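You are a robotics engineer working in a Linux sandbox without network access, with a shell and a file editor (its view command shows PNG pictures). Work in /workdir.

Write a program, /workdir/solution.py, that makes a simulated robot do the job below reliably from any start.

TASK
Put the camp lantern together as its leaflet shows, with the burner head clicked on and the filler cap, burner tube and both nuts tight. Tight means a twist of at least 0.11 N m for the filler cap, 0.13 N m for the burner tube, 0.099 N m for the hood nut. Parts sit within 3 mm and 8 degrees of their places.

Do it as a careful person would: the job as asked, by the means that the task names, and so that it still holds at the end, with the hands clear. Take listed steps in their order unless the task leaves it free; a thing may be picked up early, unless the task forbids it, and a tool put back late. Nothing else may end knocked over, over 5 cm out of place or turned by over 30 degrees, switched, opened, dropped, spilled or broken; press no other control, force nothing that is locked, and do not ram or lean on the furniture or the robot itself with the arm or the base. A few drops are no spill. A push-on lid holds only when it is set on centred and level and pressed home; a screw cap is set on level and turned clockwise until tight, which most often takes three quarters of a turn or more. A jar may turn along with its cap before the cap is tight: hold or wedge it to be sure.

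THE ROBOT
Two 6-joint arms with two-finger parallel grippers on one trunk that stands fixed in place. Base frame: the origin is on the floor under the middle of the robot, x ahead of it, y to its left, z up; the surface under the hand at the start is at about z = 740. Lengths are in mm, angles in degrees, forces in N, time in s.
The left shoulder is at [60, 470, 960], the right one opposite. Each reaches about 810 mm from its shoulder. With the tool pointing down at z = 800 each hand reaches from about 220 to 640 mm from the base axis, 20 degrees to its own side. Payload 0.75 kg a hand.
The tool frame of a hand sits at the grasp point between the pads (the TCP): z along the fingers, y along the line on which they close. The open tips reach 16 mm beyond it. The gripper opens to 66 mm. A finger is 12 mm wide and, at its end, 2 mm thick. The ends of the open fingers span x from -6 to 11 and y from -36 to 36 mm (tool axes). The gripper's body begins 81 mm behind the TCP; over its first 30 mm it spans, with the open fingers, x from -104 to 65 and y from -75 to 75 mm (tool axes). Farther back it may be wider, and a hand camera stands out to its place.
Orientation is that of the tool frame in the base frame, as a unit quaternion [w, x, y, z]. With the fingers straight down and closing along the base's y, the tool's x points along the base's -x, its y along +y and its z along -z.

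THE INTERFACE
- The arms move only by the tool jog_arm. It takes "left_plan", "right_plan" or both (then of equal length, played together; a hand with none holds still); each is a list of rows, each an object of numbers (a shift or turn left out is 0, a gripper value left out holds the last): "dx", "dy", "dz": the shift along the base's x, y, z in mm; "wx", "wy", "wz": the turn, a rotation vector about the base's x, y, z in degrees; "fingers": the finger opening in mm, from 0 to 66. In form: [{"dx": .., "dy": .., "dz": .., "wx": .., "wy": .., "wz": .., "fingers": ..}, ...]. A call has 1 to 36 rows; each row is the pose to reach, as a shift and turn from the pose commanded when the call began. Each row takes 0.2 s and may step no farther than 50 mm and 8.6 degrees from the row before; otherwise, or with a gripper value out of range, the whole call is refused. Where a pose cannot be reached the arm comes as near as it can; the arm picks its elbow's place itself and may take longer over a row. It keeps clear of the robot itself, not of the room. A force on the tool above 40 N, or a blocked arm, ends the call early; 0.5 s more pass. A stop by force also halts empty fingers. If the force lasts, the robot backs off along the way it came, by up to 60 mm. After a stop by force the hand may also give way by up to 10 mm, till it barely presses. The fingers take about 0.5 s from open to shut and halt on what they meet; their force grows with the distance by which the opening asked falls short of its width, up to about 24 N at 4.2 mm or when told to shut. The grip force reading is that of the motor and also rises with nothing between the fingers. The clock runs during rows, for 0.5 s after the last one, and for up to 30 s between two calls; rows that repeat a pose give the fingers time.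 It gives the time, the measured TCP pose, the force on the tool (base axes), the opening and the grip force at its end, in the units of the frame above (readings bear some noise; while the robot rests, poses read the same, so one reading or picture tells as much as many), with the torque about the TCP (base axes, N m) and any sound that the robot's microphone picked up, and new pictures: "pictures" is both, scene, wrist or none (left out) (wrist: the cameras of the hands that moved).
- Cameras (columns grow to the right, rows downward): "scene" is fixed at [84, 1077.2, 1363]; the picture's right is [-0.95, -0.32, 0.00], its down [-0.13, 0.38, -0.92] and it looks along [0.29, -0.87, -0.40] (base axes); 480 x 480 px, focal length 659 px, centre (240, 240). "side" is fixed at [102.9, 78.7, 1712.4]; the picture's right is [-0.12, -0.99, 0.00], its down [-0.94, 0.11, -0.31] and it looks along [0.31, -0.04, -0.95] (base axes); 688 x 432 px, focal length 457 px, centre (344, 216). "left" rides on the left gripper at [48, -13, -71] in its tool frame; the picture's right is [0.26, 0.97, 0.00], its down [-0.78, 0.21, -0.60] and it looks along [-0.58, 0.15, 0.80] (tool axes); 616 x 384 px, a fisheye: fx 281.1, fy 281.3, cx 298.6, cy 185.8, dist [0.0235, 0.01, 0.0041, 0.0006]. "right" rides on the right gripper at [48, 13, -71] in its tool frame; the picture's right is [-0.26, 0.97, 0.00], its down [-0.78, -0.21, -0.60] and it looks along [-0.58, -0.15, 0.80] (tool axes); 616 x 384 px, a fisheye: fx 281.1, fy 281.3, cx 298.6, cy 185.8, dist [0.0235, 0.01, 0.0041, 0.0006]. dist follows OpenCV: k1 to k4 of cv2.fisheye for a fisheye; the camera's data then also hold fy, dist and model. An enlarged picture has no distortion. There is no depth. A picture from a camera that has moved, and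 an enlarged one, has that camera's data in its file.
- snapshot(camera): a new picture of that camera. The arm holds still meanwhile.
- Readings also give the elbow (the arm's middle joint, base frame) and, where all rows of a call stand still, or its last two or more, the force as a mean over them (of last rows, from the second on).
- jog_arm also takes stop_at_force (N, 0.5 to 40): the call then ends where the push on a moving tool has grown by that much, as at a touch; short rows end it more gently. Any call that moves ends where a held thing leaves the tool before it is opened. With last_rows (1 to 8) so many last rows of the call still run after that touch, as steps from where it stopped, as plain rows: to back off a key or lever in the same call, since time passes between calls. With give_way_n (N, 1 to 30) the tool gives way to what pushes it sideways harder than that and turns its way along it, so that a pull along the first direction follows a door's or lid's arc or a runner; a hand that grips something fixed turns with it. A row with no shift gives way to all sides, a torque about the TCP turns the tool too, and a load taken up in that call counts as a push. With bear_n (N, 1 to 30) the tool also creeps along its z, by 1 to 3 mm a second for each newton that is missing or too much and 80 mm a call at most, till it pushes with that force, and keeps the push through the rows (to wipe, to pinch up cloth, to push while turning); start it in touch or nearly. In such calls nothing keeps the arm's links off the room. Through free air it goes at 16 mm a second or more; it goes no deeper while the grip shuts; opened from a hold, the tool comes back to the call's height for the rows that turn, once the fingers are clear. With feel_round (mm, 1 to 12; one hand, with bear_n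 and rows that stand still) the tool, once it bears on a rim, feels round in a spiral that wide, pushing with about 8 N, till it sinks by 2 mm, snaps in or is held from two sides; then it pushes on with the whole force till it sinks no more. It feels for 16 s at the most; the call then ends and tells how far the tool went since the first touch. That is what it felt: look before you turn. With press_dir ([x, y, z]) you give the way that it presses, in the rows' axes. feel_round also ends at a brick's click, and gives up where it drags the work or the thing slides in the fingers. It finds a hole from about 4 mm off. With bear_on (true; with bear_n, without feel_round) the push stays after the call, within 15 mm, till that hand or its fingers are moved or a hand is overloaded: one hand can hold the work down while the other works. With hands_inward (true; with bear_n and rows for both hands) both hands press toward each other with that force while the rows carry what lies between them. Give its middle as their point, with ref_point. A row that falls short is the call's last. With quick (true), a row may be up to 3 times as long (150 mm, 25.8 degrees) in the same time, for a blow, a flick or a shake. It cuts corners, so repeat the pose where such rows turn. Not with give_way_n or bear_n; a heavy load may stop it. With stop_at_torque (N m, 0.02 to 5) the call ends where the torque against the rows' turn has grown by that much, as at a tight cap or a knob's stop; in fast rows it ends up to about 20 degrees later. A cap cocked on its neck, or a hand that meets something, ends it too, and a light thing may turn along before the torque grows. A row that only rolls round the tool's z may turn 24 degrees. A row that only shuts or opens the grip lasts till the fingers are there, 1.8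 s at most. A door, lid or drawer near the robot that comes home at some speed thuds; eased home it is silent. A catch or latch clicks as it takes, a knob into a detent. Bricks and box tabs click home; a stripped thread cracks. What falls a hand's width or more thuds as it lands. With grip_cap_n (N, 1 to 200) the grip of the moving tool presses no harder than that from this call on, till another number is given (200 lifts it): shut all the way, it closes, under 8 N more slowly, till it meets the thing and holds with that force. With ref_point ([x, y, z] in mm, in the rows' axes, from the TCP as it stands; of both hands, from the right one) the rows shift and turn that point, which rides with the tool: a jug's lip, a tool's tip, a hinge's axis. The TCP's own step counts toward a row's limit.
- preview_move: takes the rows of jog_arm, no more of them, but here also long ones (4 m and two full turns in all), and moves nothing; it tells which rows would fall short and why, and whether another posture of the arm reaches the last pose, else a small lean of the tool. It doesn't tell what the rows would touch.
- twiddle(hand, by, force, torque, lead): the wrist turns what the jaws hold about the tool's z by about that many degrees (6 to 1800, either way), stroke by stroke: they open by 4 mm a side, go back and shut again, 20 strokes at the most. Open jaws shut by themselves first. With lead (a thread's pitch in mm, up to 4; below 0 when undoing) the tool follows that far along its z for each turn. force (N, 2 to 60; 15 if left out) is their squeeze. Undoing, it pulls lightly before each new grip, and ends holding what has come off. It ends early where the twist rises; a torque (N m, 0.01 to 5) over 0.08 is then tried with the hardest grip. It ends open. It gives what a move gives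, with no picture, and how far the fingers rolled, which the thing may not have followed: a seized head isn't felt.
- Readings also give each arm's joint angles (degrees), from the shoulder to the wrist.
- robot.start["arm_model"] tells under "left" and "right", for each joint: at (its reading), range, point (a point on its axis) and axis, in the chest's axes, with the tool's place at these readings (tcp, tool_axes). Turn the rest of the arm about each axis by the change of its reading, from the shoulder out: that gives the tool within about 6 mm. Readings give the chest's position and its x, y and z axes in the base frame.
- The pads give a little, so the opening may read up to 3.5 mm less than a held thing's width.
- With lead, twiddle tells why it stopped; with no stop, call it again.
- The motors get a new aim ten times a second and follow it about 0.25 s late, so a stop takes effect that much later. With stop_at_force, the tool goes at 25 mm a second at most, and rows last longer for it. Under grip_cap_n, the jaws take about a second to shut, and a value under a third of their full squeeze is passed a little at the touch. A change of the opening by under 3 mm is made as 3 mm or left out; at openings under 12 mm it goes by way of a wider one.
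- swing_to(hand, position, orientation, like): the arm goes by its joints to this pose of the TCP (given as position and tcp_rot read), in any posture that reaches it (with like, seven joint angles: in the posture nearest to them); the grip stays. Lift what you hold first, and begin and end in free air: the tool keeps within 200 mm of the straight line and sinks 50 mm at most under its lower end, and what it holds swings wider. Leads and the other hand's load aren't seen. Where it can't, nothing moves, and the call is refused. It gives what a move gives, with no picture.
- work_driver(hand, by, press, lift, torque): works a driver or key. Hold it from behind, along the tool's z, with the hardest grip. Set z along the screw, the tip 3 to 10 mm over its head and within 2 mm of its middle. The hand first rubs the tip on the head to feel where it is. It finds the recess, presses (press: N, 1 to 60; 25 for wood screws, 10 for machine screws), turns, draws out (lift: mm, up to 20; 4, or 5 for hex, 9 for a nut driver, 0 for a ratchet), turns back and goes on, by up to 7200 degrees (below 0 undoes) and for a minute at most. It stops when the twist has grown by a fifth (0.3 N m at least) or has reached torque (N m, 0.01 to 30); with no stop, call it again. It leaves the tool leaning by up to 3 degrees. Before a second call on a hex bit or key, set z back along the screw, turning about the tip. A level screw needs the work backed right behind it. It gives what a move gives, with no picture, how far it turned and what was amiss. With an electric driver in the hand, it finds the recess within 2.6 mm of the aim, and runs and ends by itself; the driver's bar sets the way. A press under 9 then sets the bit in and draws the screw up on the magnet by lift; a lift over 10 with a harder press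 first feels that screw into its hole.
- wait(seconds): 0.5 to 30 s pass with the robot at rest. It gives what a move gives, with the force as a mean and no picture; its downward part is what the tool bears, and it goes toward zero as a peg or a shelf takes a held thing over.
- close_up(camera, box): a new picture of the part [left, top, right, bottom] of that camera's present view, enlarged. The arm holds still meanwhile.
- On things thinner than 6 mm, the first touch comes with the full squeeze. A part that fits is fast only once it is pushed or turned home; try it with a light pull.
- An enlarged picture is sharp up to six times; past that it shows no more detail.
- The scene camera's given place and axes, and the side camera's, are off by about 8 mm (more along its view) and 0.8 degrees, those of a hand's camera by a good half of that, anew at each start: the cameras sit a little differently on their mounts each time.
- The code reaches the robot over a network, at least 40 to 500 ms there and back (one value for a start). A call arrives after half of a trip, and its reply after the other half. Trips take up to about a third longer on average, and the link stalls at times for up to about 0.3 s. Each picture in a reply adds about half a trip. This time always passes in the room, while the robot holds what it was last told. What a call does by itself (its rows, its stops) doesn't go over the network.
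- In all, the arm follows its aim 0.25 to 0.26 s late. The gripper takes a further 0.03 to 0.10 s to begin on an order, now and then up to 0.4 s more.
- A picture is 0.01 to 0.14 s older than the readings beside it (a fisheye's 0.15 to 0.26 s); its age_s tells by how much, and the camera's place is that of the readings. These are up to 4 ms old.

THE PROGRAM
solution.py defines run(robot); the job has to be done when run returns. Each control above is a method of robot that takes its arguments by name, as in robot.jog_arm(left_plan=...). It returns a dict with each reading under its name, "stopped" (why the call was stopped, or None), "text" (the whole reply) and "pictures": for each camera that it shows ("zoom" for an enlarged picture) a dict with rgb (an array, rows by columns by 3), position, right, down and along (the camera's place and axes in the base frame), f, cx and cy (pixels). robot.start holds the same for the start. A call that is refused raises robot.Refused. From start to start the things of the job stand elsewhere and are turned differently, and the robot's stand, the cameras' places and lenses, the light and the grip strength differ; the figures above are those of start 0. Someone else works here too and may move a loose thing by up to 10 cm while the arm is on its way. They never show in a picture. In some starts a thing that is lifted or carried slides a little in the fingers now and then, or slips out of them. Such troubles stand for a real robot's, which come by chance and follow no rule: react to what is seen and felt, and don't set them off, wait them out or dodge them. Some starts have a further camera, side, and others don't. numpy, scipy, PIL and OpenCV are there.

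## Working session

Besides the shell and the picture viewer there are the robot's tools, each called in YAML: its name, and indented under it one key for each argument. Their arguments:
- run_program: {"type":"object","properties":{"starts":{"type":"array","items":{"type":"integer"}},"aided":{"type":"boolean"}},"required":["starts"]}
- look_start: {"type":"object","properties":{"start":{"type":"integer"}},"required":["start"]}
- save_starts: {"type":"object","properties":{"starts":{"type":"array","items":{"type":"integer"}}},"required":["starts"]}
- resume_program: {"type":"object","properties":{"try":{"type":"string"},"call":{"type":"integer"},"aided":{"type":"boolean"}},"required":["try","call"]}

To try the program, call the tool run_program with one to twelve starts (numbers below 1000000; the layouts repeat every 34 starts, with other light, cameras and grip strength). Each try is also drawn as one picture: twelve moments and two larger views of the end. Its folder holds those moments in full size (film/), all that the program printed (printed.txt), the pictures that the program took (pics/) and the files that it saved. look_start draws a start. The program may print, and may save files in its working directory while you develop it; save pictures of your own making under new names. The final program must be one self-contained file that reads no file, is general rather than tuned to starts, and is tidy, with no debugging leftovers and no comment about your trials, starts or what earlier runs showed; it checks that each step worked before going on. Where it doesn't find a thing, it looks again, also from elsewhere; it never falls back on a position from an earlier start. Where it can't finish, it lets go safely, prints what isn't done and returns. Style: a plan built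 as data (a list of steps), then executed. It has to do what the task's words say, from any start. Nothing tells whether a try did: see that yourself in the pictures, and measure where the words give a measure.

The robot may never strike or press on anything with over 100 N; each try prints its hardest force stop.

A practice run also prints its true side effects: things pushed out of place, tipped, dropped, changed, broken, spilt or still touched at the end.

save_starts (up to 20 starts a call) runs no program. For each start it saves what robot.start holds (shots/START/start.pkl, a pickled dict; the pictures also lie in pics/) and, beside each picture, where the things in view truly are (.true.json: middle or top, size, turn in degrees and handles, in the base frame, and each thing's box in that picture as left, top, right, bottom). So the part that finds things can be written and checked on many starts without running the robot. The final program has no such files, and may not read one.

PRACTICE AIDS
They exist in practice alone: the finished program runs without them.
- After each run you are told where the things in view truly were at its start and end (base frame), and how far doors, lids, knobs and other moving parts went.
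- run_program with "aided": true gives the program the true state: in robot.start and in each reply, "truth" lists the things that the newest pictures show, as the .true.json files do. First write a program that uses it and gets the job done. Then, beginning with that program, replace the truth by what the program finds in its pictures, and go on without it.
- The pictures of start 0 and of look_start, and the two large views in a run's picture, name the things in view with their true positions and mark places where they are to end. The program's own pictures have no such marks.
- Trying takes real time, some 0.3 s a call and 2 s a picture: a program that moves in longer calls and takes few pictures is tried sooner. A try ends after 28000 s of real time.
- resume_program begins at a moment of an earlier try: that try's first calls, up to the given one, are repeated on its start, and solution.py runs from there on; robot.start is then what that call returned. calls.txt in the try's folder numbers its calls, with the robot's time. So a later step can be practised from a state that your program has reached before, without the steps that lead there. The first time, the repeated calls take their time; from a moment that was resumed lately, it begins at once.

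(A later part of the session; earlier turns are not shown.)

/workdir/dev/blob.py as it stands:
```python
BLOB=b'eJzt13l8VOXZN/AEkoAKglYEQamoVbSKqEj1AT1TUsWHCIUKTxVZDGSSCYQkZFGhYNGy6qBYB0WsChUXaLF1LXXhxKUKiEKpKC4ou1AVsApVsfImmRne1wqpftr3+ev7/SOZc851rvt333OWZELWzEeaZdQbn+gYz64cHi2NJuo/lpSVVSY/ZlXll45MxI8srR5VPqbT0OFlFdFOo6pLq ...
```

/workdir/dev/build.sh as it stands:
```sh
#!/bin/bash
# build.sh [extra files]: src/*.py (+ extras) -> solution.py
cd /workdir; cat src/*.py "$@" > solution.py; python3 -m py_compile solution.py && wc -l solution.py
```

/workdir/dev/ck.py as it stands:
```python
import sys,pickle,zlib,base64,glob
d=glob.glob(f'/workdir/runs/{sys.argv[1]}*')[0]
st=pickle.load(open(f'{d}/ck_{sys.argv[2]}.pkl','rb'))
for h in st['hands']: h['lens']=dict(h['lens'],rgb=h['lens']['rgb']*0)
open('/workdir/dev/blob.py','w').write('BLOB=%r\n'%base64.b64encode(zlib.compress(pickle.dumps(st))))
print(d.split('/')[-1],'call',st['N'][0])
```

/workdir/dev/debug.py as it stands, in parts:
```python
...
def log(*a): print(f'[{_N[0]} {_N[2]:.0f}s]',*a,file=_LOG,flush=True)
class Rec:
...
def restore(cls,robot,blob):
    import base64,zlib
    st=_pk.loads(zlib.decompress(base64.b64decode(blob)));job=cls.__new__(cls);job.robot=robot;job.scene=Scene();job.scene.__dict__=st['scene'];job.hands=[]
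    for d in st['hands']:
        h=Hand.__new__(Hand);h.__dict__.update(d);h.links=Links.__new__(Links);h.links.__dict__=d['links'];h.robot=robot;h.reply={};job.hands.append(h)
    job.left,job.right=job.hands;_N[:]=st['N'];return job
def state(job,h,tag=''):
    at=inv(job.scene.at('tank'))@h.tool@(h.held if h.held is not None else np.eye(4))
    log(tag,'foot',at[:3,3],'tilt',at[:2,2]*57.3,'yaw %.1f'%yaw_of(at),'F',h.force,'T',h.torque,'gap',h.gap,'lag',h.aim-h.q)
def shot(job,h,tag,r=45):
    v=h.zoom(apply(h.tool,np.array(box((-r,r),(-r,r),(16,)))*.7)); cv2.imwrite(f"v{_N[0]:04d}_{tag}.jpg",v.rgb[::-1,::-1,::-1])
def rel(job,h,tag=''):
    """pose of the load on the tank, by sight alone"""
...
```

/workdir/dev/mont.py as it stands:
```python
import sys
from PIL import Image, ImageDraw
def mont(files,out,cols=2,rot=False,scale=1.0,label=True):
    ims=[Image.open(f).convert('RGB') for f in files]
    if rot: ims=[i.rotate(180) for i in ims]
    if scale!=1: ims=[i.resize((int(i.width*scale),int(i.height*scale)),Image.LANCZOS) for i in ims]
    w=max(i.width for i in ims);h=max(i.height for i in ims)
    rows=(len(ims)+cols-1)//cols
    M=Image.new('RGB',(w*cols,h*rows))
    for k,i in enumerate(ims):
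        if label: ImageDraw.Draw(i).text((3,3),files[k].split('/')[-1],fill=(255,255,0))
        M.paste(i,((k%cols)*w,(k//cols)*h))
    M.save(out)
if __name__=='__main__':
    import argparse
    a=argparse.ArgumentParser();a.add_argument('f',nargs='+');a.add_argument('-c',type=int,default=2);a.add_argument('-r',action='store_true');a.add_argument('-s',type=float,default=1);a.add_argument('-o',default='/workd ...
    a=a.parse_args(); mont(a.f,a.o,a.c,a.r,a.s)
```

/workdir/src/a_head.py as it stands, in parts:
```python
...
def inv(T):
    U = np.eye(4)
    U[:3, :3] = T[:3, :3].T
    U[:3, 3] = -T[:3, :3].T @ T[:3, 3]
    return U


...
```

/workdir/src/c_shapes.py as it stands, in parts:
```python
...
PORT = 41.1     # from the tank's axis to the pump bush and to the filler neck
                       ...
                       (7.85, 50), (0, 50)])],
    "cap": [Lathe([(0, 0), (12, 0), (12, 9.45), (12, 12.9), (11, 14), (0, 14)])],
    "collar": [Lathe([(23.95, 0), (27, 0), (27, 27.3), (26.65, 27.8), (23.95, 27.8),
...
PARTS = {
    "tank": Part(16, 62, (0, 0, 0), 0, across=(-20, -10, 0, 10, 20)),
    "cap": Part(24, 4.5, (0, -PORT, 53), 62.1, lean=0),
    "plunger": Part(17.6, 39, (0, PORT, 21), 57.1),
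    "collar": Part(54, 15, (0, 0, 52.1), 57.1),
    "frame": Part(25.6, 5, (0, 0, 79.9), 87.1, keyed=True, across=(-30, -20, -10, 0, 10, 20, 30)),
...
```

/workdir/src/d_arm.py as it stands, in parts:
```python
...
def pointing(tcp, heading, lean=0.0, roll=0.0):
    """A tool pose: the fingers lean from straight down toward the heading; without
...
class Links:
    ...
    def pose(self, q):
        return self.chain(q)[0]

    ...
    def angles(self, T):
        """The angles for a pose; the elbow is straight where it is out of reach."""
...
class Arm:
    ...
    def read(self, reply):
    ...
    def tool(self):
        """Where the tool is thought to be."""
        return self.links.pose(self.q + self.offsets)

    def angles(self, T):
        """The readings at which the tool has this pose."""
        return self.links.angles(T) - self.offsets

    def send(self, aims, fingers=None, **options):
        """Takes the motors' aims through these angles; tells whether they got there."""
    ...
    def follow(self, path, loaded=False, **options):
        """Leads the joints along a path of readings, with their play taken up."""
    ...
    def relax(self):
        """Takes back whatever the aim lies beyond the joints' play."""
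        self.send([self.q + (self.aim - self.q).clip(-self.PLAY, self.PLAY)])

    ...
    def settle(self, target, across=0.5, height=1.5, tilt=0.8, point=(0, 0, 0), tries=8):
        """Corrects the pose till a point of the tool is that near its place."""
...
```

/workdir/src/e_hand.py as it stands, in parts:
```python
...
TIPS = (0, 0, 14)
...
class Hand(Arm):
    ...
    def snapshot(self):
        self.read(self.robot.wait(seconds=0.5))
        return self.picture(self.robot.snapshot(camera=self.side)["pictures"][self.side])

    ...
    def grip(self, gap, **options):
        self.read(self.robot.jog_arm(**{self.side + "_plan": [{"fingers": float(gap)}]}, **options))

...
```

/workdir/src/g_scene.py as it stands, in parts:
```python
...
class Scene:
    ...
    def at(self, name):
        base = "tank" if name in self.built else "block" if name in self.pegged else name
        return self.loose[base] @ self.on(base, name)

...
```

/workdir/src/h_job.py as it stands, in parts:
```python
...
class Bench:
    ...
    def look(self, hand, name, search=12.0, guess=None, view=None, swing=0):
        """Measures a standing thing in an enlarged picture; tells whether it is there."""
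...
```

```bash
cd /workdir && cat > dev/o.sh <<'E'
#!/bin/bash
# o.sh run [from-pattern]: compact log
sed -n "/${2:-.}/,\$p" /workdir/runs/$1*/out.txt | grep -v -e offsets -e settle | sed 's/  */ /g; s/\[ /[/g; s/ \]/]/g' | cut -c1-${3:-170}
E
chmod +x dev/o.sh; dev/o.sh 026 | sed 's/lag \[.* \([-0-9.]*\)\]/rolllag \1/'
```

```text
[119 157s] z 64.0 -> [0.9 0.16 65.17] F [-1.3 5.1 0.6] lag 1.38
[120 158s] z 63.0 -> [0.29 0.1 63.97] F [-2.1 4.3 1.6] lag 1.32
[121 159s] z 62.0 -> [-0.18 0.43 61.78] F [-3. 9.1 1.4] lag 1.17
[122 160s] z 61.0 -> [-0.37 0.59 60.58] F [-3.9 8.2 1.] lag 1.17
[123 161s] z 60.0 -> [0.09 -0.08 59.78] F [-3.6 9.5 2.7] lag 1.05
[124 162s] z 59.0 -> [1.05 -1.01 58.46] F [-1.1 0.6 2.2] lag 1.2
[125 163s] z 58.0 -> [0.14 -0.17 57.48] F [-1.1 5.3 0.7] lag 1.15
[126 164s] z 57.0 -> [0.11 -0.08 57.38] F [1.5 -2.6 2.6] lag 1.28
[127 165s] z 55.0 -> [-0.46 -0.14 55.69] F [-1.5 4.5 4.8] lag 1.24
[128 166s] z 53.0 -> [-0.28 -0.16 55.67] F [-1.2 2.2 7.9] lag 1.54
[129 167s] z 52.0 -> [-0.28 -0.16 55.67] F [-2.1 2.8 8.8] lag 1.62
[130 168s] z 52.0 -> [-0.28 -0.16 55.67] F [-2. 2.6 9.] lag 1.62
[132 170s] SIGHT foot [0.62 -41.57 55.51] tilt [0.12 -0.29] shares 0.68 0.86 tank moved [-0.25 0.35 0.18 -0.01 -0.08 -0.73] slip [-0.07 -0.01 -0.]
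[132 170s] CHECKPOINT on
[133 172s] turn foot [-0.8 -41.61 55.49] tilt [0.32 -0.11] yaw -94.5 F [-3. 2.6 10.7] T [0.22 -0.05 -0.01] gap 23.0 rolllag 0.5
[134 173s] turn foot [-1.5 -41.5 55.43] tilt [0.6 0.22] yaw -119.2 F [-1.3 1.6 8.4] T [0.22 0. 0.03] gap 23.0 rolllag 0.72
[135 174s] grip 32 -> 31.9 0.0
[137 179s] grip 0 -> 22.6 30.5
[138 180s] turn foot [0.5 -41.28 51.14] tilt [0.57 -0.99] yaw -44.3 F [-1.7 -1.6 3.8] T [0.03 -0.41 0.1] gap 22.6 rolllag 0.79
[139 182s] turn foot [-1.55 -43.11 51.09] tilt [0.54 -0.35] yaw -69.1 F [-1.8 -1.3 7.1] T [-0.1 -0.48 0.17] gap 22.6 rolllag 0.93
[140 184s] turn foot [-3.73 -43.5 51.33] tilt [0.74 -0.16] yaw -93.8 F [-4.9 3.3 4.5] T [-0.11 -0.28 0.23] gap 22.6 rolllag 1.32
[141 186s] turn foot [-4.77 -42.61 51.55] tilt [0.9 0.01] yaw -119.0 F [-1.7 -2.4 8.9] T [0.3 0.04 0.15] gap 22.6 rolllag 1.24
[142 187s] grip 32 -> 32.5 0.1
[144 192s] grip 0 -> 22.6 31.2
[145 194s] turn foot [1.41 -41.1 51.13] tilt [0.49 -0.85] yaw -44.0 F [0.6 -4.6 6.8] T [0.29 -0.19 0.07] gap 22.6 rolllag 0.93
[146 196s] turn foot [-1.09 -41.59 51.4] tilt [0.7 -0.54] yaw -69.1 F [-4.1 3.7 3.8] T [0. -0.41 0.07] gap 22.4 rolllag 0.81
[147 197s] turn foot [-2.81 -42.12 51.52] tilt [0.69 -0.41] yaw -93.8 F [-5.5 6.8 1.4] T [-0.08 -0.19 0.19] gap 22.4 rolllag 1.32
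[148 199s] turn foot [-4.24 -41.28 51.47] tilt [1.05 -0.16] yaw -119.3 F [-3.4 5.1 6.1] T [0.19 -0.18 0.11] gap 22.4 rolllag 0.76
[149 200s] grip 32 -> 32.1 0.0
[151 205s] grip 0 -> 22.8 31.0
[152 207s] turn foot [0.61 -41.51 51.16] tilt [0.74 -0.79] yaw -43.9 F [-0.5 -4. 6.6] T [0.23 -0.22 0.11] gap 22.7 rolllag 0.99
[153 209s] turn foot [-0.5 -42.16 51.28] tilt [0.49 -0.44] yaw -69.4 F [-1.4 -3.2 7.1] T [0.03 -0.42 0.14] gap 22.6 rolllag 0.55
[154 211s] turn foot [-2.56 -41.21 51.53] tilt [0.75 -0.3] yaw -94.4 F [-5.3 7.6 3.8] T [-0.06 -0.32 0.1] gap 22.6 rolllag 0.56
[155 213s] turn foot [-3.15 -40.59 51.54] tilt [0.89 -0.14] yaw -119.0 F [-3.9 5.1 5.4] T [0.07 -0.25 0.15] gap 22.4 rolllag 1.07
[156 214s] grip 32 -> 32.1 0.1
[158 219s] grip 0 -> 22.7 30.9
[159 220s] turn foot [0.54 -40.97 51.36] tilt [0.71 -0.9] yaw -44.0 F [1.8 -5.5 7.1] T [0.39 -0.13 0.11] gap 22.6 rolllag 0.88
[160 222s] turn foot [-1.26 -42.2 51.29] tilt [0.6 -0.49] yaw -69.1 F [-2.5 2.5 4.7] T [-0.1 -0.07 0.11] gap 22.6 rolllag 0.82
[161 223s] turn foot [-3.41 -42.64 51.33] tilt [0.74 -0.15] yaw -94.3 F [-4.3 4.4 4.] T [0.03 -0.38 0.1] gap 22.6 rolllag 0.71
[162 225s] turn foot [-4.64 -41.57 51.66] tilt [0.98 -0.07] yaw -119.3 F [-4. 3.9 4.5] T [0.09 -0.05 0.12] gap 22.4 rolllag 0.8
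[163 226s] grip 32 -> 32.1 0.0
[165 231s] grip 0 -> 22.8 31.4
[166 233s] turn foot [0.56 -41.55 51.25] tilt [0.63 -0.77] yaw -44.0 F [0.1 -3.3 4.8] T [0.2 -0.21 0.1] gap 22.7 rolllag 0.89
[167 234s] turn foot [-1.21 -42.88 51.39] tilt [0.55 -0.34] yaw -69.1 F [-1.3 -3. 9.1] T [0.01 -0.13 0.16] gap 22.7 rolllag 0.89
[168 236s] turn foot [-3.46 -42.77 51.63] tilt [0.74 -0.16] yaw -93.8 F [-3.5 1.5 5.5] T [-0.01 -0.16 0.12] gap 22.6 rolllag 1.24
[169 238s] turn foot [-4.89 -41.83 51.57] tilt [1.05 -0.16] yaw -119.4 F [-4.1 4.7 4.1] T [0.1 -0.22 0.08] gap 22.4 rolllag 0.74
[170 239s] grip 32 -> 32.1 0.2
[172 244s] grip 0 -> 22.8 30.9
[173 246s] turn foot [0.45 -41.73 51.27] tilt [0.76 -0.67] yaw -44.3 F [0.5 -4.4 6.3] T [0.24 -0.2 0.08] gap 22.7 rolllag 0.51
[174 247s] turn foot [-1.19 -42.75 51.37] tilt [0.39 -0.4] yaw -69.1 F [-0.3 -2.9 8.1] T [0.05 -0.28 0.13] gap 22.6 rolllag 0.93
[175 250s] turn foot [-3.04 -42.61 51.51] tilt [0.57 -0.17] yaw -94.4 F [-3.7 4. 4.8] T [-0.03 -0.38 0.16] gap 22.6 rolllag 0.74
[176 251s] turn foot [-3.89 -41.43 51.47] tilt [1.07 0.01] yaw -119.2 F [-4.2 2.7 6.2] T [0.25 -0.2 0.17] gap 22.4 rolllag 0.74
[177 253s] grip 32 -> 32.2 0.2
[179 257s] grip 0 -> 22.7 31.0
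[180 259s] turn foot [0.63 -41.34 51.27] tilt [0.76 -0.67] yaw -44.0 F [-2. 1.6 4.7] T [0.13 -0.33 0.07] gap 22.8 rolllag 0.72
[181 260s] turn foot [-1.52 -43.21 51.39] tilt [0.54 -0.34] yaw -69.4 F [-5.2 3.8 5.8] T [0.05 -0.49 0.07] gap 22.8 rolllag 0.61
[182 262s] turn foot [-3.91 -43.56 51.13] tilt [0.74 -0.16] yaw -94.0 F [-3.5 2. 6.4] T [0.02 -0.23 0.17] gap 22.6 rolllag 1.18
[183 264s] turn foot [-5.06 -42.15 51.36] tilt [0.98 -0.08] yaw -119.1 F [-4.4 3.7 4.9] T [0.08 -0.19 0.18] gap 22.6 rolllag 1.13
[184 265s] grip 32 -> 32.0 0.1
[186 269s] grip 0 -> 22.8 31.0
[187 271s] turn foot [0.64 -41.62 51.27] tilt [0.73 -0.78] yaw -44.5 F [1.1 -5.2 6.7] T [0.3 -0.33 0.07] gap 22.8 rolllag 0.32
[188 273s] turn foot [-1.46 -42.04 51.3] tilt [0.7 -0.54] yaw -69.4 F [-0.7 -1.9 5.5] T [0.28 -0.28 0.13] gap 22.8 rolllag 0.54
[189 275s] turn foot [-2.82 -41.8 51.32] tilt [0.68 -0.41] yaw -94.1 F [-5. 6.8 1.1] T [-0.07 -0.17 0.1] gap 22.8 rolllag 1.05
[190 277s] turn foot [-3.82 -40.71 51.77] tilt [1.05 -0.15] yaw -119.3 F [-3.3 3.2 5.4] T [0.11 -0.02 0.16] gap 22.6 rolllag 0.68
[191 278s] grip 32 -> 32.1 0.1
[193 282s] grip 0 -> 22.8 31.1
[195 283s] SIGHT foot [1.36 -40.91 51.52] tilt [-0.3 -0.68] shares 0.67 0.81 tank moved [-0.07 2.81 -0.36 -0.43 -0.1 -2.38] slip [5.17 0.15 -0.15]
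[195 283s] CHECKPOINT tight
```

```bash
cd /workdir && python3 dev/ck.py 026_start1 on && cat >> dev/debug.py <<'E'
def truth(job,h,*names):
    r=job.robot.snapshot(camera=h.side)
    log('TRUTH',[(t['name'][-6:],t['centre'],t.get('yaw')) for t in r.get('truth',[]) if any(n in t['name'] for n in names)])
def extra(r): log('  ',[l for l in r['text'].split('\n') if not l.startswith(('left_','right_','chest','time'))],r['stopped'])
E
cat > dev/x4.py <<'E'
def run(robot):
    robot=Rec(robot); job=restore(Bench,robot,BLOB); hand=job.left; sc=job.scene; part=PARTS['cap']
    try:
        hand.relax(); state(job,hand); truth(job,hand,'cap','tank')
        for by in (30,90,180,360,360):
            r=robot.twiddle(hand='left',by=by,lead=1.0,torque=0.15); hand.read(r); state(job,hand); extra(r); truth(job,hand,'cap','tank'); shot(job,hand,'tw')
    except Exception: log(_tb.format_exc()); print(_tb.format_exc()[-300:])
E
dev/build.sh dev/debug.py dev/blob.py dev/x4.py
```

```text
026_start1 call 132
1480 solution.py
```

resume_program:
  try: "026_start1"
  call: 14
  aided: true

```text
start 1: the program ran to its end; ended at 37 s after 22 calls; force stops 0; side effects: none; picture: runs/027_start1/film.png
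truly, at the start (base frame, mm): pump plunger middle [414.0, 252.0, 770.0], turned -123.0 degrees; slotted collar middle [618.0, 252.0, 754.0], turned -97.0 degrees; lantern frame middle [461.0, -133.0, 782.0], turned -63.0 degrees; hard mantle middle [558.0, 97.0, 754.0], turned -71.0 degrees; glass globe middle [596.0, -284.0, 774.0], turned -98.0 degrees; lantern hood middle [589.0, -169.0, 748.0], turned -103.0 degrees; filler cap middle [383.0, 203.0, 774.0], turned -123.0 degrees; burner tube middle [352.0, 154.0, 781.0], turned -123.0 degrees; burner head middle [416.0, 113.0, 774.0], turned -123.0 degrees; hood nut middle [478.0, 211.0, 777.0], turned -123.0 degrees; hood nut middle [447.0, 162.0, 777.0], turned -123.0 degrees; drilled parts block middle [415.0, 183.0, 757.0], turned -123.0 degrees; lantern tank middle [523.0, 0.0, 789.0], turned -90.0 degrees
truly, at the end (base frame, mm): pump plunger middle [414.0, 252.0, 770.0], turned -123.0 degrees; slotted collar middle [618.0, 252.0, 754.0], turned -97.0 degrees; lantern frame middle [461.0, -133.0, 782.0], turned -63.0 degrees; hard mantle middle [558.0, 97.0, 754.0], turned -71.0 degrees; glass globe middle [596.0, -284.0, 774.0], turned -98.0 degrees; lantern hood middle [589.0, -169.0, 748.0], turned -103.0 degrees; filler cap middle [383.0, 203.0, 774.0], turned -123.0 degrees; burner tube middle [352.0, 154.0, 781.0], turned -123.0 degrees; burner head middle [416.0, 113.0, 774.0], turned -123.0 degrees; hood nut middle [478.0, 211.0, 777.0], turned -123.0 degrees; hood nut middle [447.0, 162.0, 777.0], turned -123.0 degrees; drilled parts block middle [415.0, 183.0, 757.0], turned -123.0 degrees; lantern tank middle [523.0, 0.0, 789.0], turned -90.0 degrees
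```

```bash
cd /workdir && head -3 runs/026_start1/calls.txt;  wc -l runs/026_start1/calls.txt; dev/o.sh 027 . 260
```

```text
1 2.8 s jog_arm
2 3.8 s jog_arm
3 4.9 s wait
195 runs/026_start1/calls.txt
[133 16s] foot [23.38 180.09 225.31] tilt [-18.56 -6.29] yaw 19.5 F [0.8 -0.4 -3.6] T [-0.13 -0.08 -0.04] gap 66.0 lag [-16.45 42.54 -34.45 -17.24 7.73 79.67]
[134 16s] TRUTH [('er cap', [383.0, 203.0, 774.0], -123.0), ('n tank', [523.0, 0.0, 789.0], -90.0)]
[135 21s] stopped twiddle the jaws are shut, and hold nothing
[135 21s] foot [23.84 179.8 227.11] tilt [-18.71 -6.24] yaw 19.7 F [2.1 -1.1 -2.7] T [-0.1 -0.03 -0.02] gap 0.1 lag [-16.42 42.63 -34.25 -17.25 7.59 79.75]
[135 21s] ['fingers rolled: 0.0', 'strokes: 0', 'stopped: the jaws are shut, and hold nothing'] the jaws are shut, and hold nothing
[136 21s] TRUTH [('er cap', [383.0, 203.0, 774.0], -123.0), ('n tank', [523.0, 0.0, 789.0], -90.0)]
[139 25s] stopped twiddle the jaws are shut, and hold nothing
[139 25s] foot [23.99 179.5 228.01] tilt [-18.85 -6.16] yaw 19.7 F [1.7 -0.8 -1.2] T [-0.07 0. -0.07] gap 0.1 lag [-16.39 42.73 -34.22 -17.27 7.62 79.77]
[139 25s] ['fingers rolled: 0.0', 'strokes: 0', 'stopped: the jaws are shut, and hold nothing'] the jaws are shut, and hold nothing
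[140 25s] TRUTH [('er cap', [383.0, 203.0, 774.0], -123.0), ('n tank', [523.0, 0.0, 789.0], -90.0)]
[143 29s] stopped twiddle the jaws are shut, and hold nothing
[143 29s] foot [24.33 179.53 228.72] tilt [-18.95 -6.2] yaw 19.7 F [1.7 -0.8 -0.6] T [-0.03 -0.01 -0.01] gap 0.1 lag [-16.38 42.76 -34.14 -17.36 7.58 79.81]
[143 29s] ['fingers rolled: 0.0', 'strokes: 0', 'stopped: the jaws are shut, and hold nothing'] the jaws are shut, and hold nothing
[144 29s] TRUTH [('er cap', [383.0, 203.0, 774.0], -123.0), ('n tank', [523.0, 0.0, 789.0], -90.0)]
[147 32s] stopped twiddle the jaws are shut, and hold nothing
[147 32s] foot [24.1 179.4 229.42] tilt [-19.09 -6.1] yaw 19.6 F [2.1 -1.9 -1.4] T [-0.06 -0.02 0.01] gap 0.1 lag [-16.35 42.92 -34.24 -17.37 7.69 79.73]
[147 32s] ['fingers rolled: 0.0', 'strokes: 0', 'stopped: the jaws are shut, and hold nothing'] the jaws are shut, and hold nothing
[148 32s] TRUTH [('er cap', [383.0, 203.0, 774.0], -123.0), ('n tank', [523.0, 0.0, 789.0], -90.0)]
[151 36s] stopped twiddle the jaws are shut, and hold nothing
[151 36s] foot [24.19 179.43 229.92] tilt [-19.09 -6.1] yaw 19.6 F [1.4 -0.9 -1.7] T [-0.05 -0.05 0.02] gap 0.1 lag [-16.36 42.94 -34.16 -17.35 7.6 79.68]
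[151 36s] ['fingers rolled: 0.0', 'strokes: 0', 'stopped: the jaws are shut, and hold nothing'] the jaws are shut, and hold nothing
[152 36s] TRUTH [('er cap', [383.0, 203.0, 774.0], -123.0), ('n tank', [523.0, 0.0, 789.0], -90.0)]
```

resume_program:
  try: "026_start1"
  call: 132
  aided: true

```text
start 1: the program ran to its end; ended at 254 s after 22 calls; force stops 0; side effects: none; picture: runs/028_start1/film.png
truly, at the start (base frame, mm): pump plunger middle [414.0, 252.0, 770.0], turned -123.0 degrees; slotted collar middle [618.0, 252.0, 754.0], turned -97.0 degrees; lantern frame middle [461.0, -133.0, 782.0], turned -63.0 degrees; hard mantle middle [558.0, 97.0, 754.0], turned -71.0 degrees; glass globe middle [596.0, -284.0, 774.0], turned -98.0 degrees; lantern hood middle [589.0, -169.0, 748.0], turned -103.0 degrees; filler cap middle [383.0, 203.0, 774.0], turned -123.0 degrees; burner tube middle [352.0, 154.0, 781.0], turned -123.0 degrees; burner head middle [416.0, 113.0, 774.0], turned -123.0 degrees; hood nut middle [478.0, 211.0, 777.0], turned -123.0 degrees; hood nut middle [447.0, 162.0, 777.0], turned -123.0 degrees; drilled parts block middle [415.0, 183.0, 757.0], turned -123.0 degrees; lantern tank middle [523.0, 0.0, 789.0], turned -90.0 degrees
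truly, at the end (base frame, mm): pump plunger middle [414.0, 252.0, 770.0], turned -123.0 degrees; slotted collar middle [618.0, 252.0, 754.0], turned -97.0 degrees; lantern frame middle [461.0, -133.0, 782.0], turned -63.0 degrees; hard mantle middle [558.0, 97.0, 754.0], turned -71.0 degrees; glass globe middle [596.0, -284.0, 774.0], turned -98.0 degrees; lantern hood middle [589.0, -169.0, 748.0], turned -103.0 degrees; filler cap middle [242.0, 2.0, 804.0], turned 62.0 degrees; burner tube middle [352.0, 154.0, 781.0], turned -123.0 degrees; burner head middle [416.0, 113.0, 774.0], turned -123.0 degrees; hood nut middle [478.0, 211.0, 777.0], turned -123.0 degrees; hood nut middle [447.0, 162.0, 777.0], turned -123.0 degrees; lantern tank middle [240.0, 43.0, 789.0], turned -97.0 degrees; drilled parts block middle [415.0, 183.0, 757.0], turned -123.0 degrees; friction plate middle [460.0, -438.0, 754.0], turned -76.0 degrees; long plate rest middle [460.0, -510.0, 746.0], turned -90.0 degrees; friction plate middle [460.0, -582.0, 754.0], turned -90.0 degrees
```

```bash
cd /workdir && dev/o.sh 028 . 260; python3 dev/mont.py runs/028_start1/v*.jpg -c 5 -s 0.45
```

```text
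[133 170s] foot [-0.13 -41.46 55.58] tilt [0.44 -0.53] yaw -69.9 F [0.4 -1.4 9.2] T [0.28 -0.06 -0.01] gap 23.0 lag [0.06 1.19 0.01 0.03 -0.11 -0.01]
[134 170s] TRUTH [('er cap', [280.0, 0.0, 804.0], -179.0), ('n tank', [288.0, 41.0, 789.0], -110.0)]
[135 176s] foot [-0.3 -42.04 53.28] tilt [0.22 0.26] yaw -99.7 F [-1.6 1.6 2.2] T [0.05 0.03 0.01] gap 36.3 lag [0.02 1.07 -0.24 0.12 0.52 -29.96]
[135 176s] ['fingers rolled: 30.0', 'strokes: 1'] None
[136 176s] TRUTH [('er cap', [280.0, -1.0, 804.0], 151.0), ('n tank', [288.0, 40.0, 789.0], -109.0)]
[139 185s] foot [-2.86 -41.54 51.42] tilt [1.53 1.17] yaw 170.2 F [-0.7 -1.4 3.7] T [0.09 -0.01 -0.04] gap 35.9 lag [0.14 0.88 -0.27 0.19 0.58 -119.9]
[139 185s] ['fingers rolled: 90.0', 'strokes: 2'] None
[140 185s] TRUTH [('er cap', [281.0, 1.0, 804.0], 65.0), ('n tank', [289.0, 42.0, 789.0], -110.0)]
[143 245s] stopped twiddle the grip shut on nothing
[143 245s] foot [2.92 -41.53 51.39] tilt [0.51 -0.3] yaw -132.5 F [-1.3 3.7 0.5] T [-0.14 -0.1 -0.01] gap 0.1 lag [0. -0.26 1.92 -0.69 -1.16 -62.44]
[143 245s] ['fingers rolled: 12.0', 'strokes: 1', 'stopped: the grip shut on nothing'] the grip shut on nothing
[144 245s] TRUTH [('er cap', [242.0, 2.0, 804.0], 62.0), ('n tank', [240.0, 43.0, 789.0], -97.0)]
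[147 249s] stopped twiddle the jaws are shut, and hold nothing
[147 249s] foot [3.05 -41.59 51.39] tilt [0.51 -0.3] yaw -132.5 F [-1.5 1.5 0.7] T [-0.11 -0.06 -0.01] gap 0.1 lag [-0. -0.29 1.97 -0.69 -1.19 -62.44]
[147 249s] ['fingers rolled: 0.0', 'strokes: 0', 'stopped: the jaws are shut, and hold nothing'] the jaws are shut, and hold nothing
[148 249s] TRUTH [('er cap', [242.0, 2.0, 804.0], 62.0), ('n tank', [240.0, 43.0, 789.0], -97.0)]
[151 252s] stopped twiddle the jaws are shut, and hold nothing
[151 252s] foot [2.95 -41.62 51.29] tilt [0.51 -0.3] yaw -132.5 F [-0.7 2.2 -0.4] T [-0.08 -0.02 0.01] gap 0.1 lag [0.01 -0.29 1.95 -0.69 -1.17 -62.43]
[151 252s] ['fingers rolled: 0.0', 'strokes: 0', 'stopped: the jaws are shut, and hold nothing'] the jaws are shut, and hold nothing
[152 252s] TRUTH [('er cap', [242.0, 2.0, 804.0], 62.0), ('n tank', [240.0, 43.0, 789.0], -97.0)]
```

View /workdir/dev/m.png

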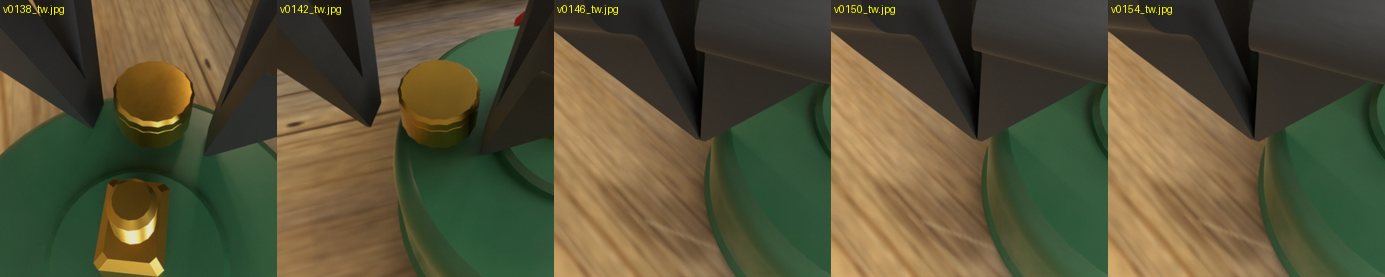

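```bash
cd /workdir && sed -i 's/Lathe(\[(0, 0), (12, 0), (12, 9.45), (12, 12.9), (11, 14), (0, 14)\])/Lathe([(0, 0), (11.85, 0), (11.85, 9.45), (11.85, 12.9), (10.9, 14), (0, 14)])/' src/c_shapes.py && cat > dev/x4.py <<'E'
def run(robot):
    robot=Rec(robot); job=restore(Bench,robot,BLOB); hand=job.left; sc=job.scene; part=PARTS['cap']
    try:
        rel(job,hand); hand.relax(); hand.grip(32); hand.holds=None
        sc.built['cap']=pose((0,-PORT,57))
        def roll(a,**k):
            n=int(abs(a)/7)+1; d=np.array([0,0,0,0,0,a])
            return hand.send([hand.aim+d*t/n for t in range(1,n+1)],**k)
        def T(h): return sc.at('tank')@pointing((0,-PORT,61.5+16.2),h)
        h0=-np.degrees(np.arctan2(*(inv(sc.at('tank'))@hand.tool)[[0,1],1])); log('heading',h0)
        for k in range(9):
            hand.follow([hand.angles(T(h)) for h in np.linspace(h0,-90+50,12)]); h0=-140
            job.look(hand,'tank',4); hand.settle(T(-40),0.6,1.5,1,TIPS,4); hand.grip(0); state(job,hand,'shut')
            out=[]
            for j in range(5):
                ok=roll(20); out.append(hand.torque@hand.tool[:3,2])
            log('torques',np.array(out)); state(job,hand,'end'); truth(job,hand,'cap','tank')
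            hand.grip(32)
    except Exception: log(_tb.format_exc()); print(_tb.format_exc()[-300:])
E
dev/build.sh dev/debug.py dev/blob.py dev/x4.py
```

```text
1492 solution.py
```

resume_program:
  try: "026_start1"
  call: 132
  aided: true

```text
start 1: the program ran to its end; ended at 346 s after 128 calls; force stops 0; side effects: none; picture: runs/029_start1/film.png
truly, at the start (base frame, mm): pump plunger middle [414.0, 252.0, 770.0], turned -123.0 degrees; slotted collar middle [618.0, 252.0, 754.0], turned -97.0 degrees; lantern frame middle [461.0, -133.0, 782.0], turned -63.0 degrees; hard mantle middle [558.0, 97.0, 754.0], turned -71.0 degrees; glass globe middle [596.0, -284.0, 774.0], turned -98.0 degrees; lantern hood middle [589.0, -169.0, 748.0], turned -103.0 degrees; filler cap middle [383.0, 203.0, 774.0], turned -123.0 degrees; burner tube middle [352.0, 154.0, 781.0], turned -123.0 degrees; burner head middle [416.0, 113.0, 774.0], turned -123.0 degrees; hood nut middle [478.0, 211.0, 777.0], turned -123.0 degrees; hood nut middle [447.0, 162.0, 777.0], turned -123.0 degrees; drilled parts block middle [415.0, 183.0, 757.0], turned -123.0 degrees; lantern tank middle [523.0, 0.0, 789.0], turned -90.0 degrees
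truly, at the end (base frame, mm): pump plunger middle [414.0, 252.0, 770.0], turned -123.0 degrees; slotted collar middle [618.0, 252.0, 754.0], turned -97.0 degrees; lantern frame middle [461.0, -133.0, 782.0], turned -63.0 degrees; hard mantle middle [558.0, 97.0, 754.0], turned -71.0 degrees; glass globe middle [596.0, -284.0, 774.0], turned -98.0 degrees; lantern hood middle [589.0, -169.0, 748.0], turned -103.0 degrees; filler cap middle [279.0, 7.0, 801.0], turned 3.0 degrees; burner tube middle [352.0, 154.0, 781.0], turned -123.0 degrees; burner head middle [416.0, 113.0, 774.0], turned -123.0 degrees; hood nut middle [478.0, 211.0, 777.0], turned -123.0 degrees; hood nut middle [447.0, 162.0, 777.0], turned -123.0 degrees; lantern tank middle [290.0, 46.0, 789.0], turned -115.0 degrees; drilled parts block middle [415.0, 183.0, 757.0], turned -123.0 degrees; friction plate middle [460.0, -438.0, 754.0], turned -76.0 degrees; long plate rest middle [460.0, -510.0, 746.0], turned -90.0 degrees; friction plate middle [460.0, -582.0, 754.0], turned -90.0 degrees
```

```bash
cd /workdir && dev/o.sh 029 . 130 | grep -v -e grip -e shut
```

```text
[134 171s] SIGHT foot [0.39 -41.25 56.19] tilt [-0.04 0.02] shares 0.68 0.85 tank moved [-0.22 0.46 -0.06 -0.01 -0.07 -0.72] slip 
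[136 174s] heading -69.99089833832068
[139 178s] look tank share 0.73 n 865 at [289.36 32.78 739.86] -20.7 step [0.16 0.48 -0.14 -0.06 0.01 -0.62]
[147 188s] torques [-0.01 0.02 -0. -0.01 -0.04]
[147 188s] end foot [-2.59 -42.46 61.08] tilt [-0.79 0.47] yaw -139.3 F [-3. 7.4 -2.1] T [-0.33 -0.13 0.04] gap 23.0 lag [0.1 -0.9
[148 188s] TRUTH [('er cap', [280.0, 0.0, 805.0], 81.0), ('n tank', [288.0, 41.0, 790.0], -111.0)]
[152 196s] look tank share 0.71 n 858 at [289.61 33.09 739.86] -21.6 step [0.24 -0.05 -0.14 -0.04 0.01 -0.72]
[160 207s] torques [-0.04 -0.08 -0.05 -0.04 -0.06]
[160 207s] end foot [-1.88 -42.16 59.6] tilt [-0.45 0.81] yaw -139.5 F [-5. 9.2 2.8] T [-0.03 0. 0.06] gap 22.9 lag [0.08 0.98 0.0
[161 207s] TRUTH [('er cap', [280.0, 0.0, 803.0], -18.0), ('n tank', [288.0, 41.0, 789.0], -110.0)]
[165 215s] look tank share 0.74 n 874 at [289.53 33.66 739.88] -21.6 step [-0.02 0.35 -0.12 -0.03 0.01 0.04]
[173 225s] torques [0. -0.04 0.02 -0.05 -0.09]
[173 225s] end foot [-2.48 -39.53 60.2] tilt [-0.13 0.44] yaw -138.9 F [-2.2 4.8 -0.4] T [-0.27 -0.08 0.09] gap 22.8 lag [0.01 -0.
[174 225s] TRUTH [('er cap', [280.0, 3.0, 805.0], -118.0), ('n tank', [289.0, 44.0, 790.0], -111.0)]
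[178 233s] look tank share 0.72 n 849 at [290.78 36.26 739.92] -22.6 step [1.31 2.54 -0.08 -0.01 0.01 -1.05]
[188 246s] torques [-0.07 -0.03 -0.09 -0.08 -0.09]
[188 246s] end foot [-1.92 -43.88 57.57] tilt [-0.64 0.42] yaw -139.6 F [-1.7 5. 4.4] T [0.18 0.1 0.09] gap 22.9 lag [0.16 0.72 0.
[189 246s] TRUTH [('er cap', [281.0, 2.0, 803.0], 143.0), ('n tank', [289.0, 43.0, 789.0], -111.0)]
[193 254s] look tank share 0.69 n 895 at [290.82 35.58 739.97] -22.5 step [0.05 -0.7 -0.03 -0.01 0.01 0.15]
[201 265s] torques [-0.05 -0.05 -0.04 -0.05 -0.04]
[201 265s] end foot [-1.37 -41.11 57.58] tilt [-0.55 -0.21] yaw -139.2 F [-1.9 4.9 2.4] T [0.03 -0.06 0.04] gap 23.0 lag [0.09 0.7
[202 265s] TRUTH [('er cap', [280.0, 3.0, 802.0], 43.0), ('n tank', [289.0, 44.0, 789.0], -112.0)]
[206 273s] look tank share 0.67 n 871 at [290.82 36.2 739.96] -23.0 step [-0.01 0.65 -0.04 -0.02 -0. -0.54]
[213 282s] torques [-0.02 -0.06 -0.02 -0.06 -0.02]
[213 282s] end foot [-1.89 -41.02 59.92] tilt [-0.48 0.38] yaw -139.4 F [-1.8 2.9 -0.8] T [-0.11 -0.09 0.02] gap 22.7 lag [0.06 -1
[214 282s] TRUTH [('er cap', [280.0, 4.0, 803.0], -58.0), ('n tank', [289.0, 45.0, 790.0], -112.0)]
[218 290s] look tank share 0.64 n 837 at [290.99 37.35 739.92] -23.5 step [0.17 1.13 -0.08 -0.02 -0.01 -0.48]
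[228 303s] torques [-0.02 -0.03 -0.06 -0.03 0.01]
[228 303s] end foot [-0.95 -41.62 57.11] tilt [-0.84 0.97] yaw -139.6 F [0.1 3.2 2.2] T [0.14 -0.02 -0.01] gap 22.9 lag [-0.09 0.9
[229 303s] TRUTH [('er cap', [280.0, 5.0, 801.0], -157.0), ('n tank', [290.0, 45.0, 789.0], -112.0)]
[233 311s] look tank share 0.65 n 851 at [290.7 37.33 739.98] -23.7 step [-0.22 -0.1 -0.02 -0. 0. -0.25]
[243 324s] torques [-0.01 -0. -0.05 -0.07 0.03]
[243 324s] end foot [-1.38 -42.71 61.3] tilt [-1.01 0.59] yaw -139.7 F [-2.3 5.2 -2.4] T [-0.33 -0.1 -0.03] gap 22.9 lag [-0.03 -0
[244 324s] TRUTH [('er cap', [280.0, 4.0, 802.0], 103.0), ('n tank', [290.0, 44.0, 790.0], -113.0)]
[248 332s] look tank share 0.67 n 880 at [291.62 36.53 740.06] -24.0 step [0.91 -0.77 0.06 -0.02 0.03 -0.27]
[258 345s] torques [-0.05 -0.04 -0.05 -0.04 -0.07]
[258 345s] end foot [-4.92 -40.5 62.06] tilt [-0.11 0.2] yaw -139.4 F [-1.1 0.4 0.2] T [0.04 0.04 0.07] gap 22.7 lag [0.07 -0.92 -
[259 345s] TRUTH [('er cap', [278.0, 6.0, 802.0], 3.0), ('n tank', [290.0, 46.0, 790.0], -115.0)]
```

```bash
cd /workdir; ls; ls src dev; wc -l src/*
```

```text
__pycache__
dev
pics
runs
shots
solution.py
src
start0
dev:
an1.py
an2.py
an3.py
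an4.py
b1.py
ba.py
base.py
blob.py
build.sh
ck.py
debug.py
f1.py
f2.py
kin.py
layouts.py
lib.py
ls.py
m.png
m1.png
m2.png
mont.py
o.sh
p1.py
plot.py
s1.py
s2.py
s3.py
s4.py
s5.py
shapes0.py
t1.py
t2.py
t3.py
t4.py
t5.py
t6.py
t7.py
t8.py
v1.py
v2.py
x1.py
x2.py
x3.py
x4.py

src:
a_head.py
b_vision.py
c_shapes.py
d_arm.py
e_hand.py
f_search.py
g_scene.py
h_job.py
   77 src/a_head.py
  374 src/b_vision.py
   95 src/c_shapes.py
  200 src/d_arm.py
  106 src/e_hand.py
   74 src/f_search.py
  219 src/g_scene.py
  251 src/h_job.py
 1396 total
```

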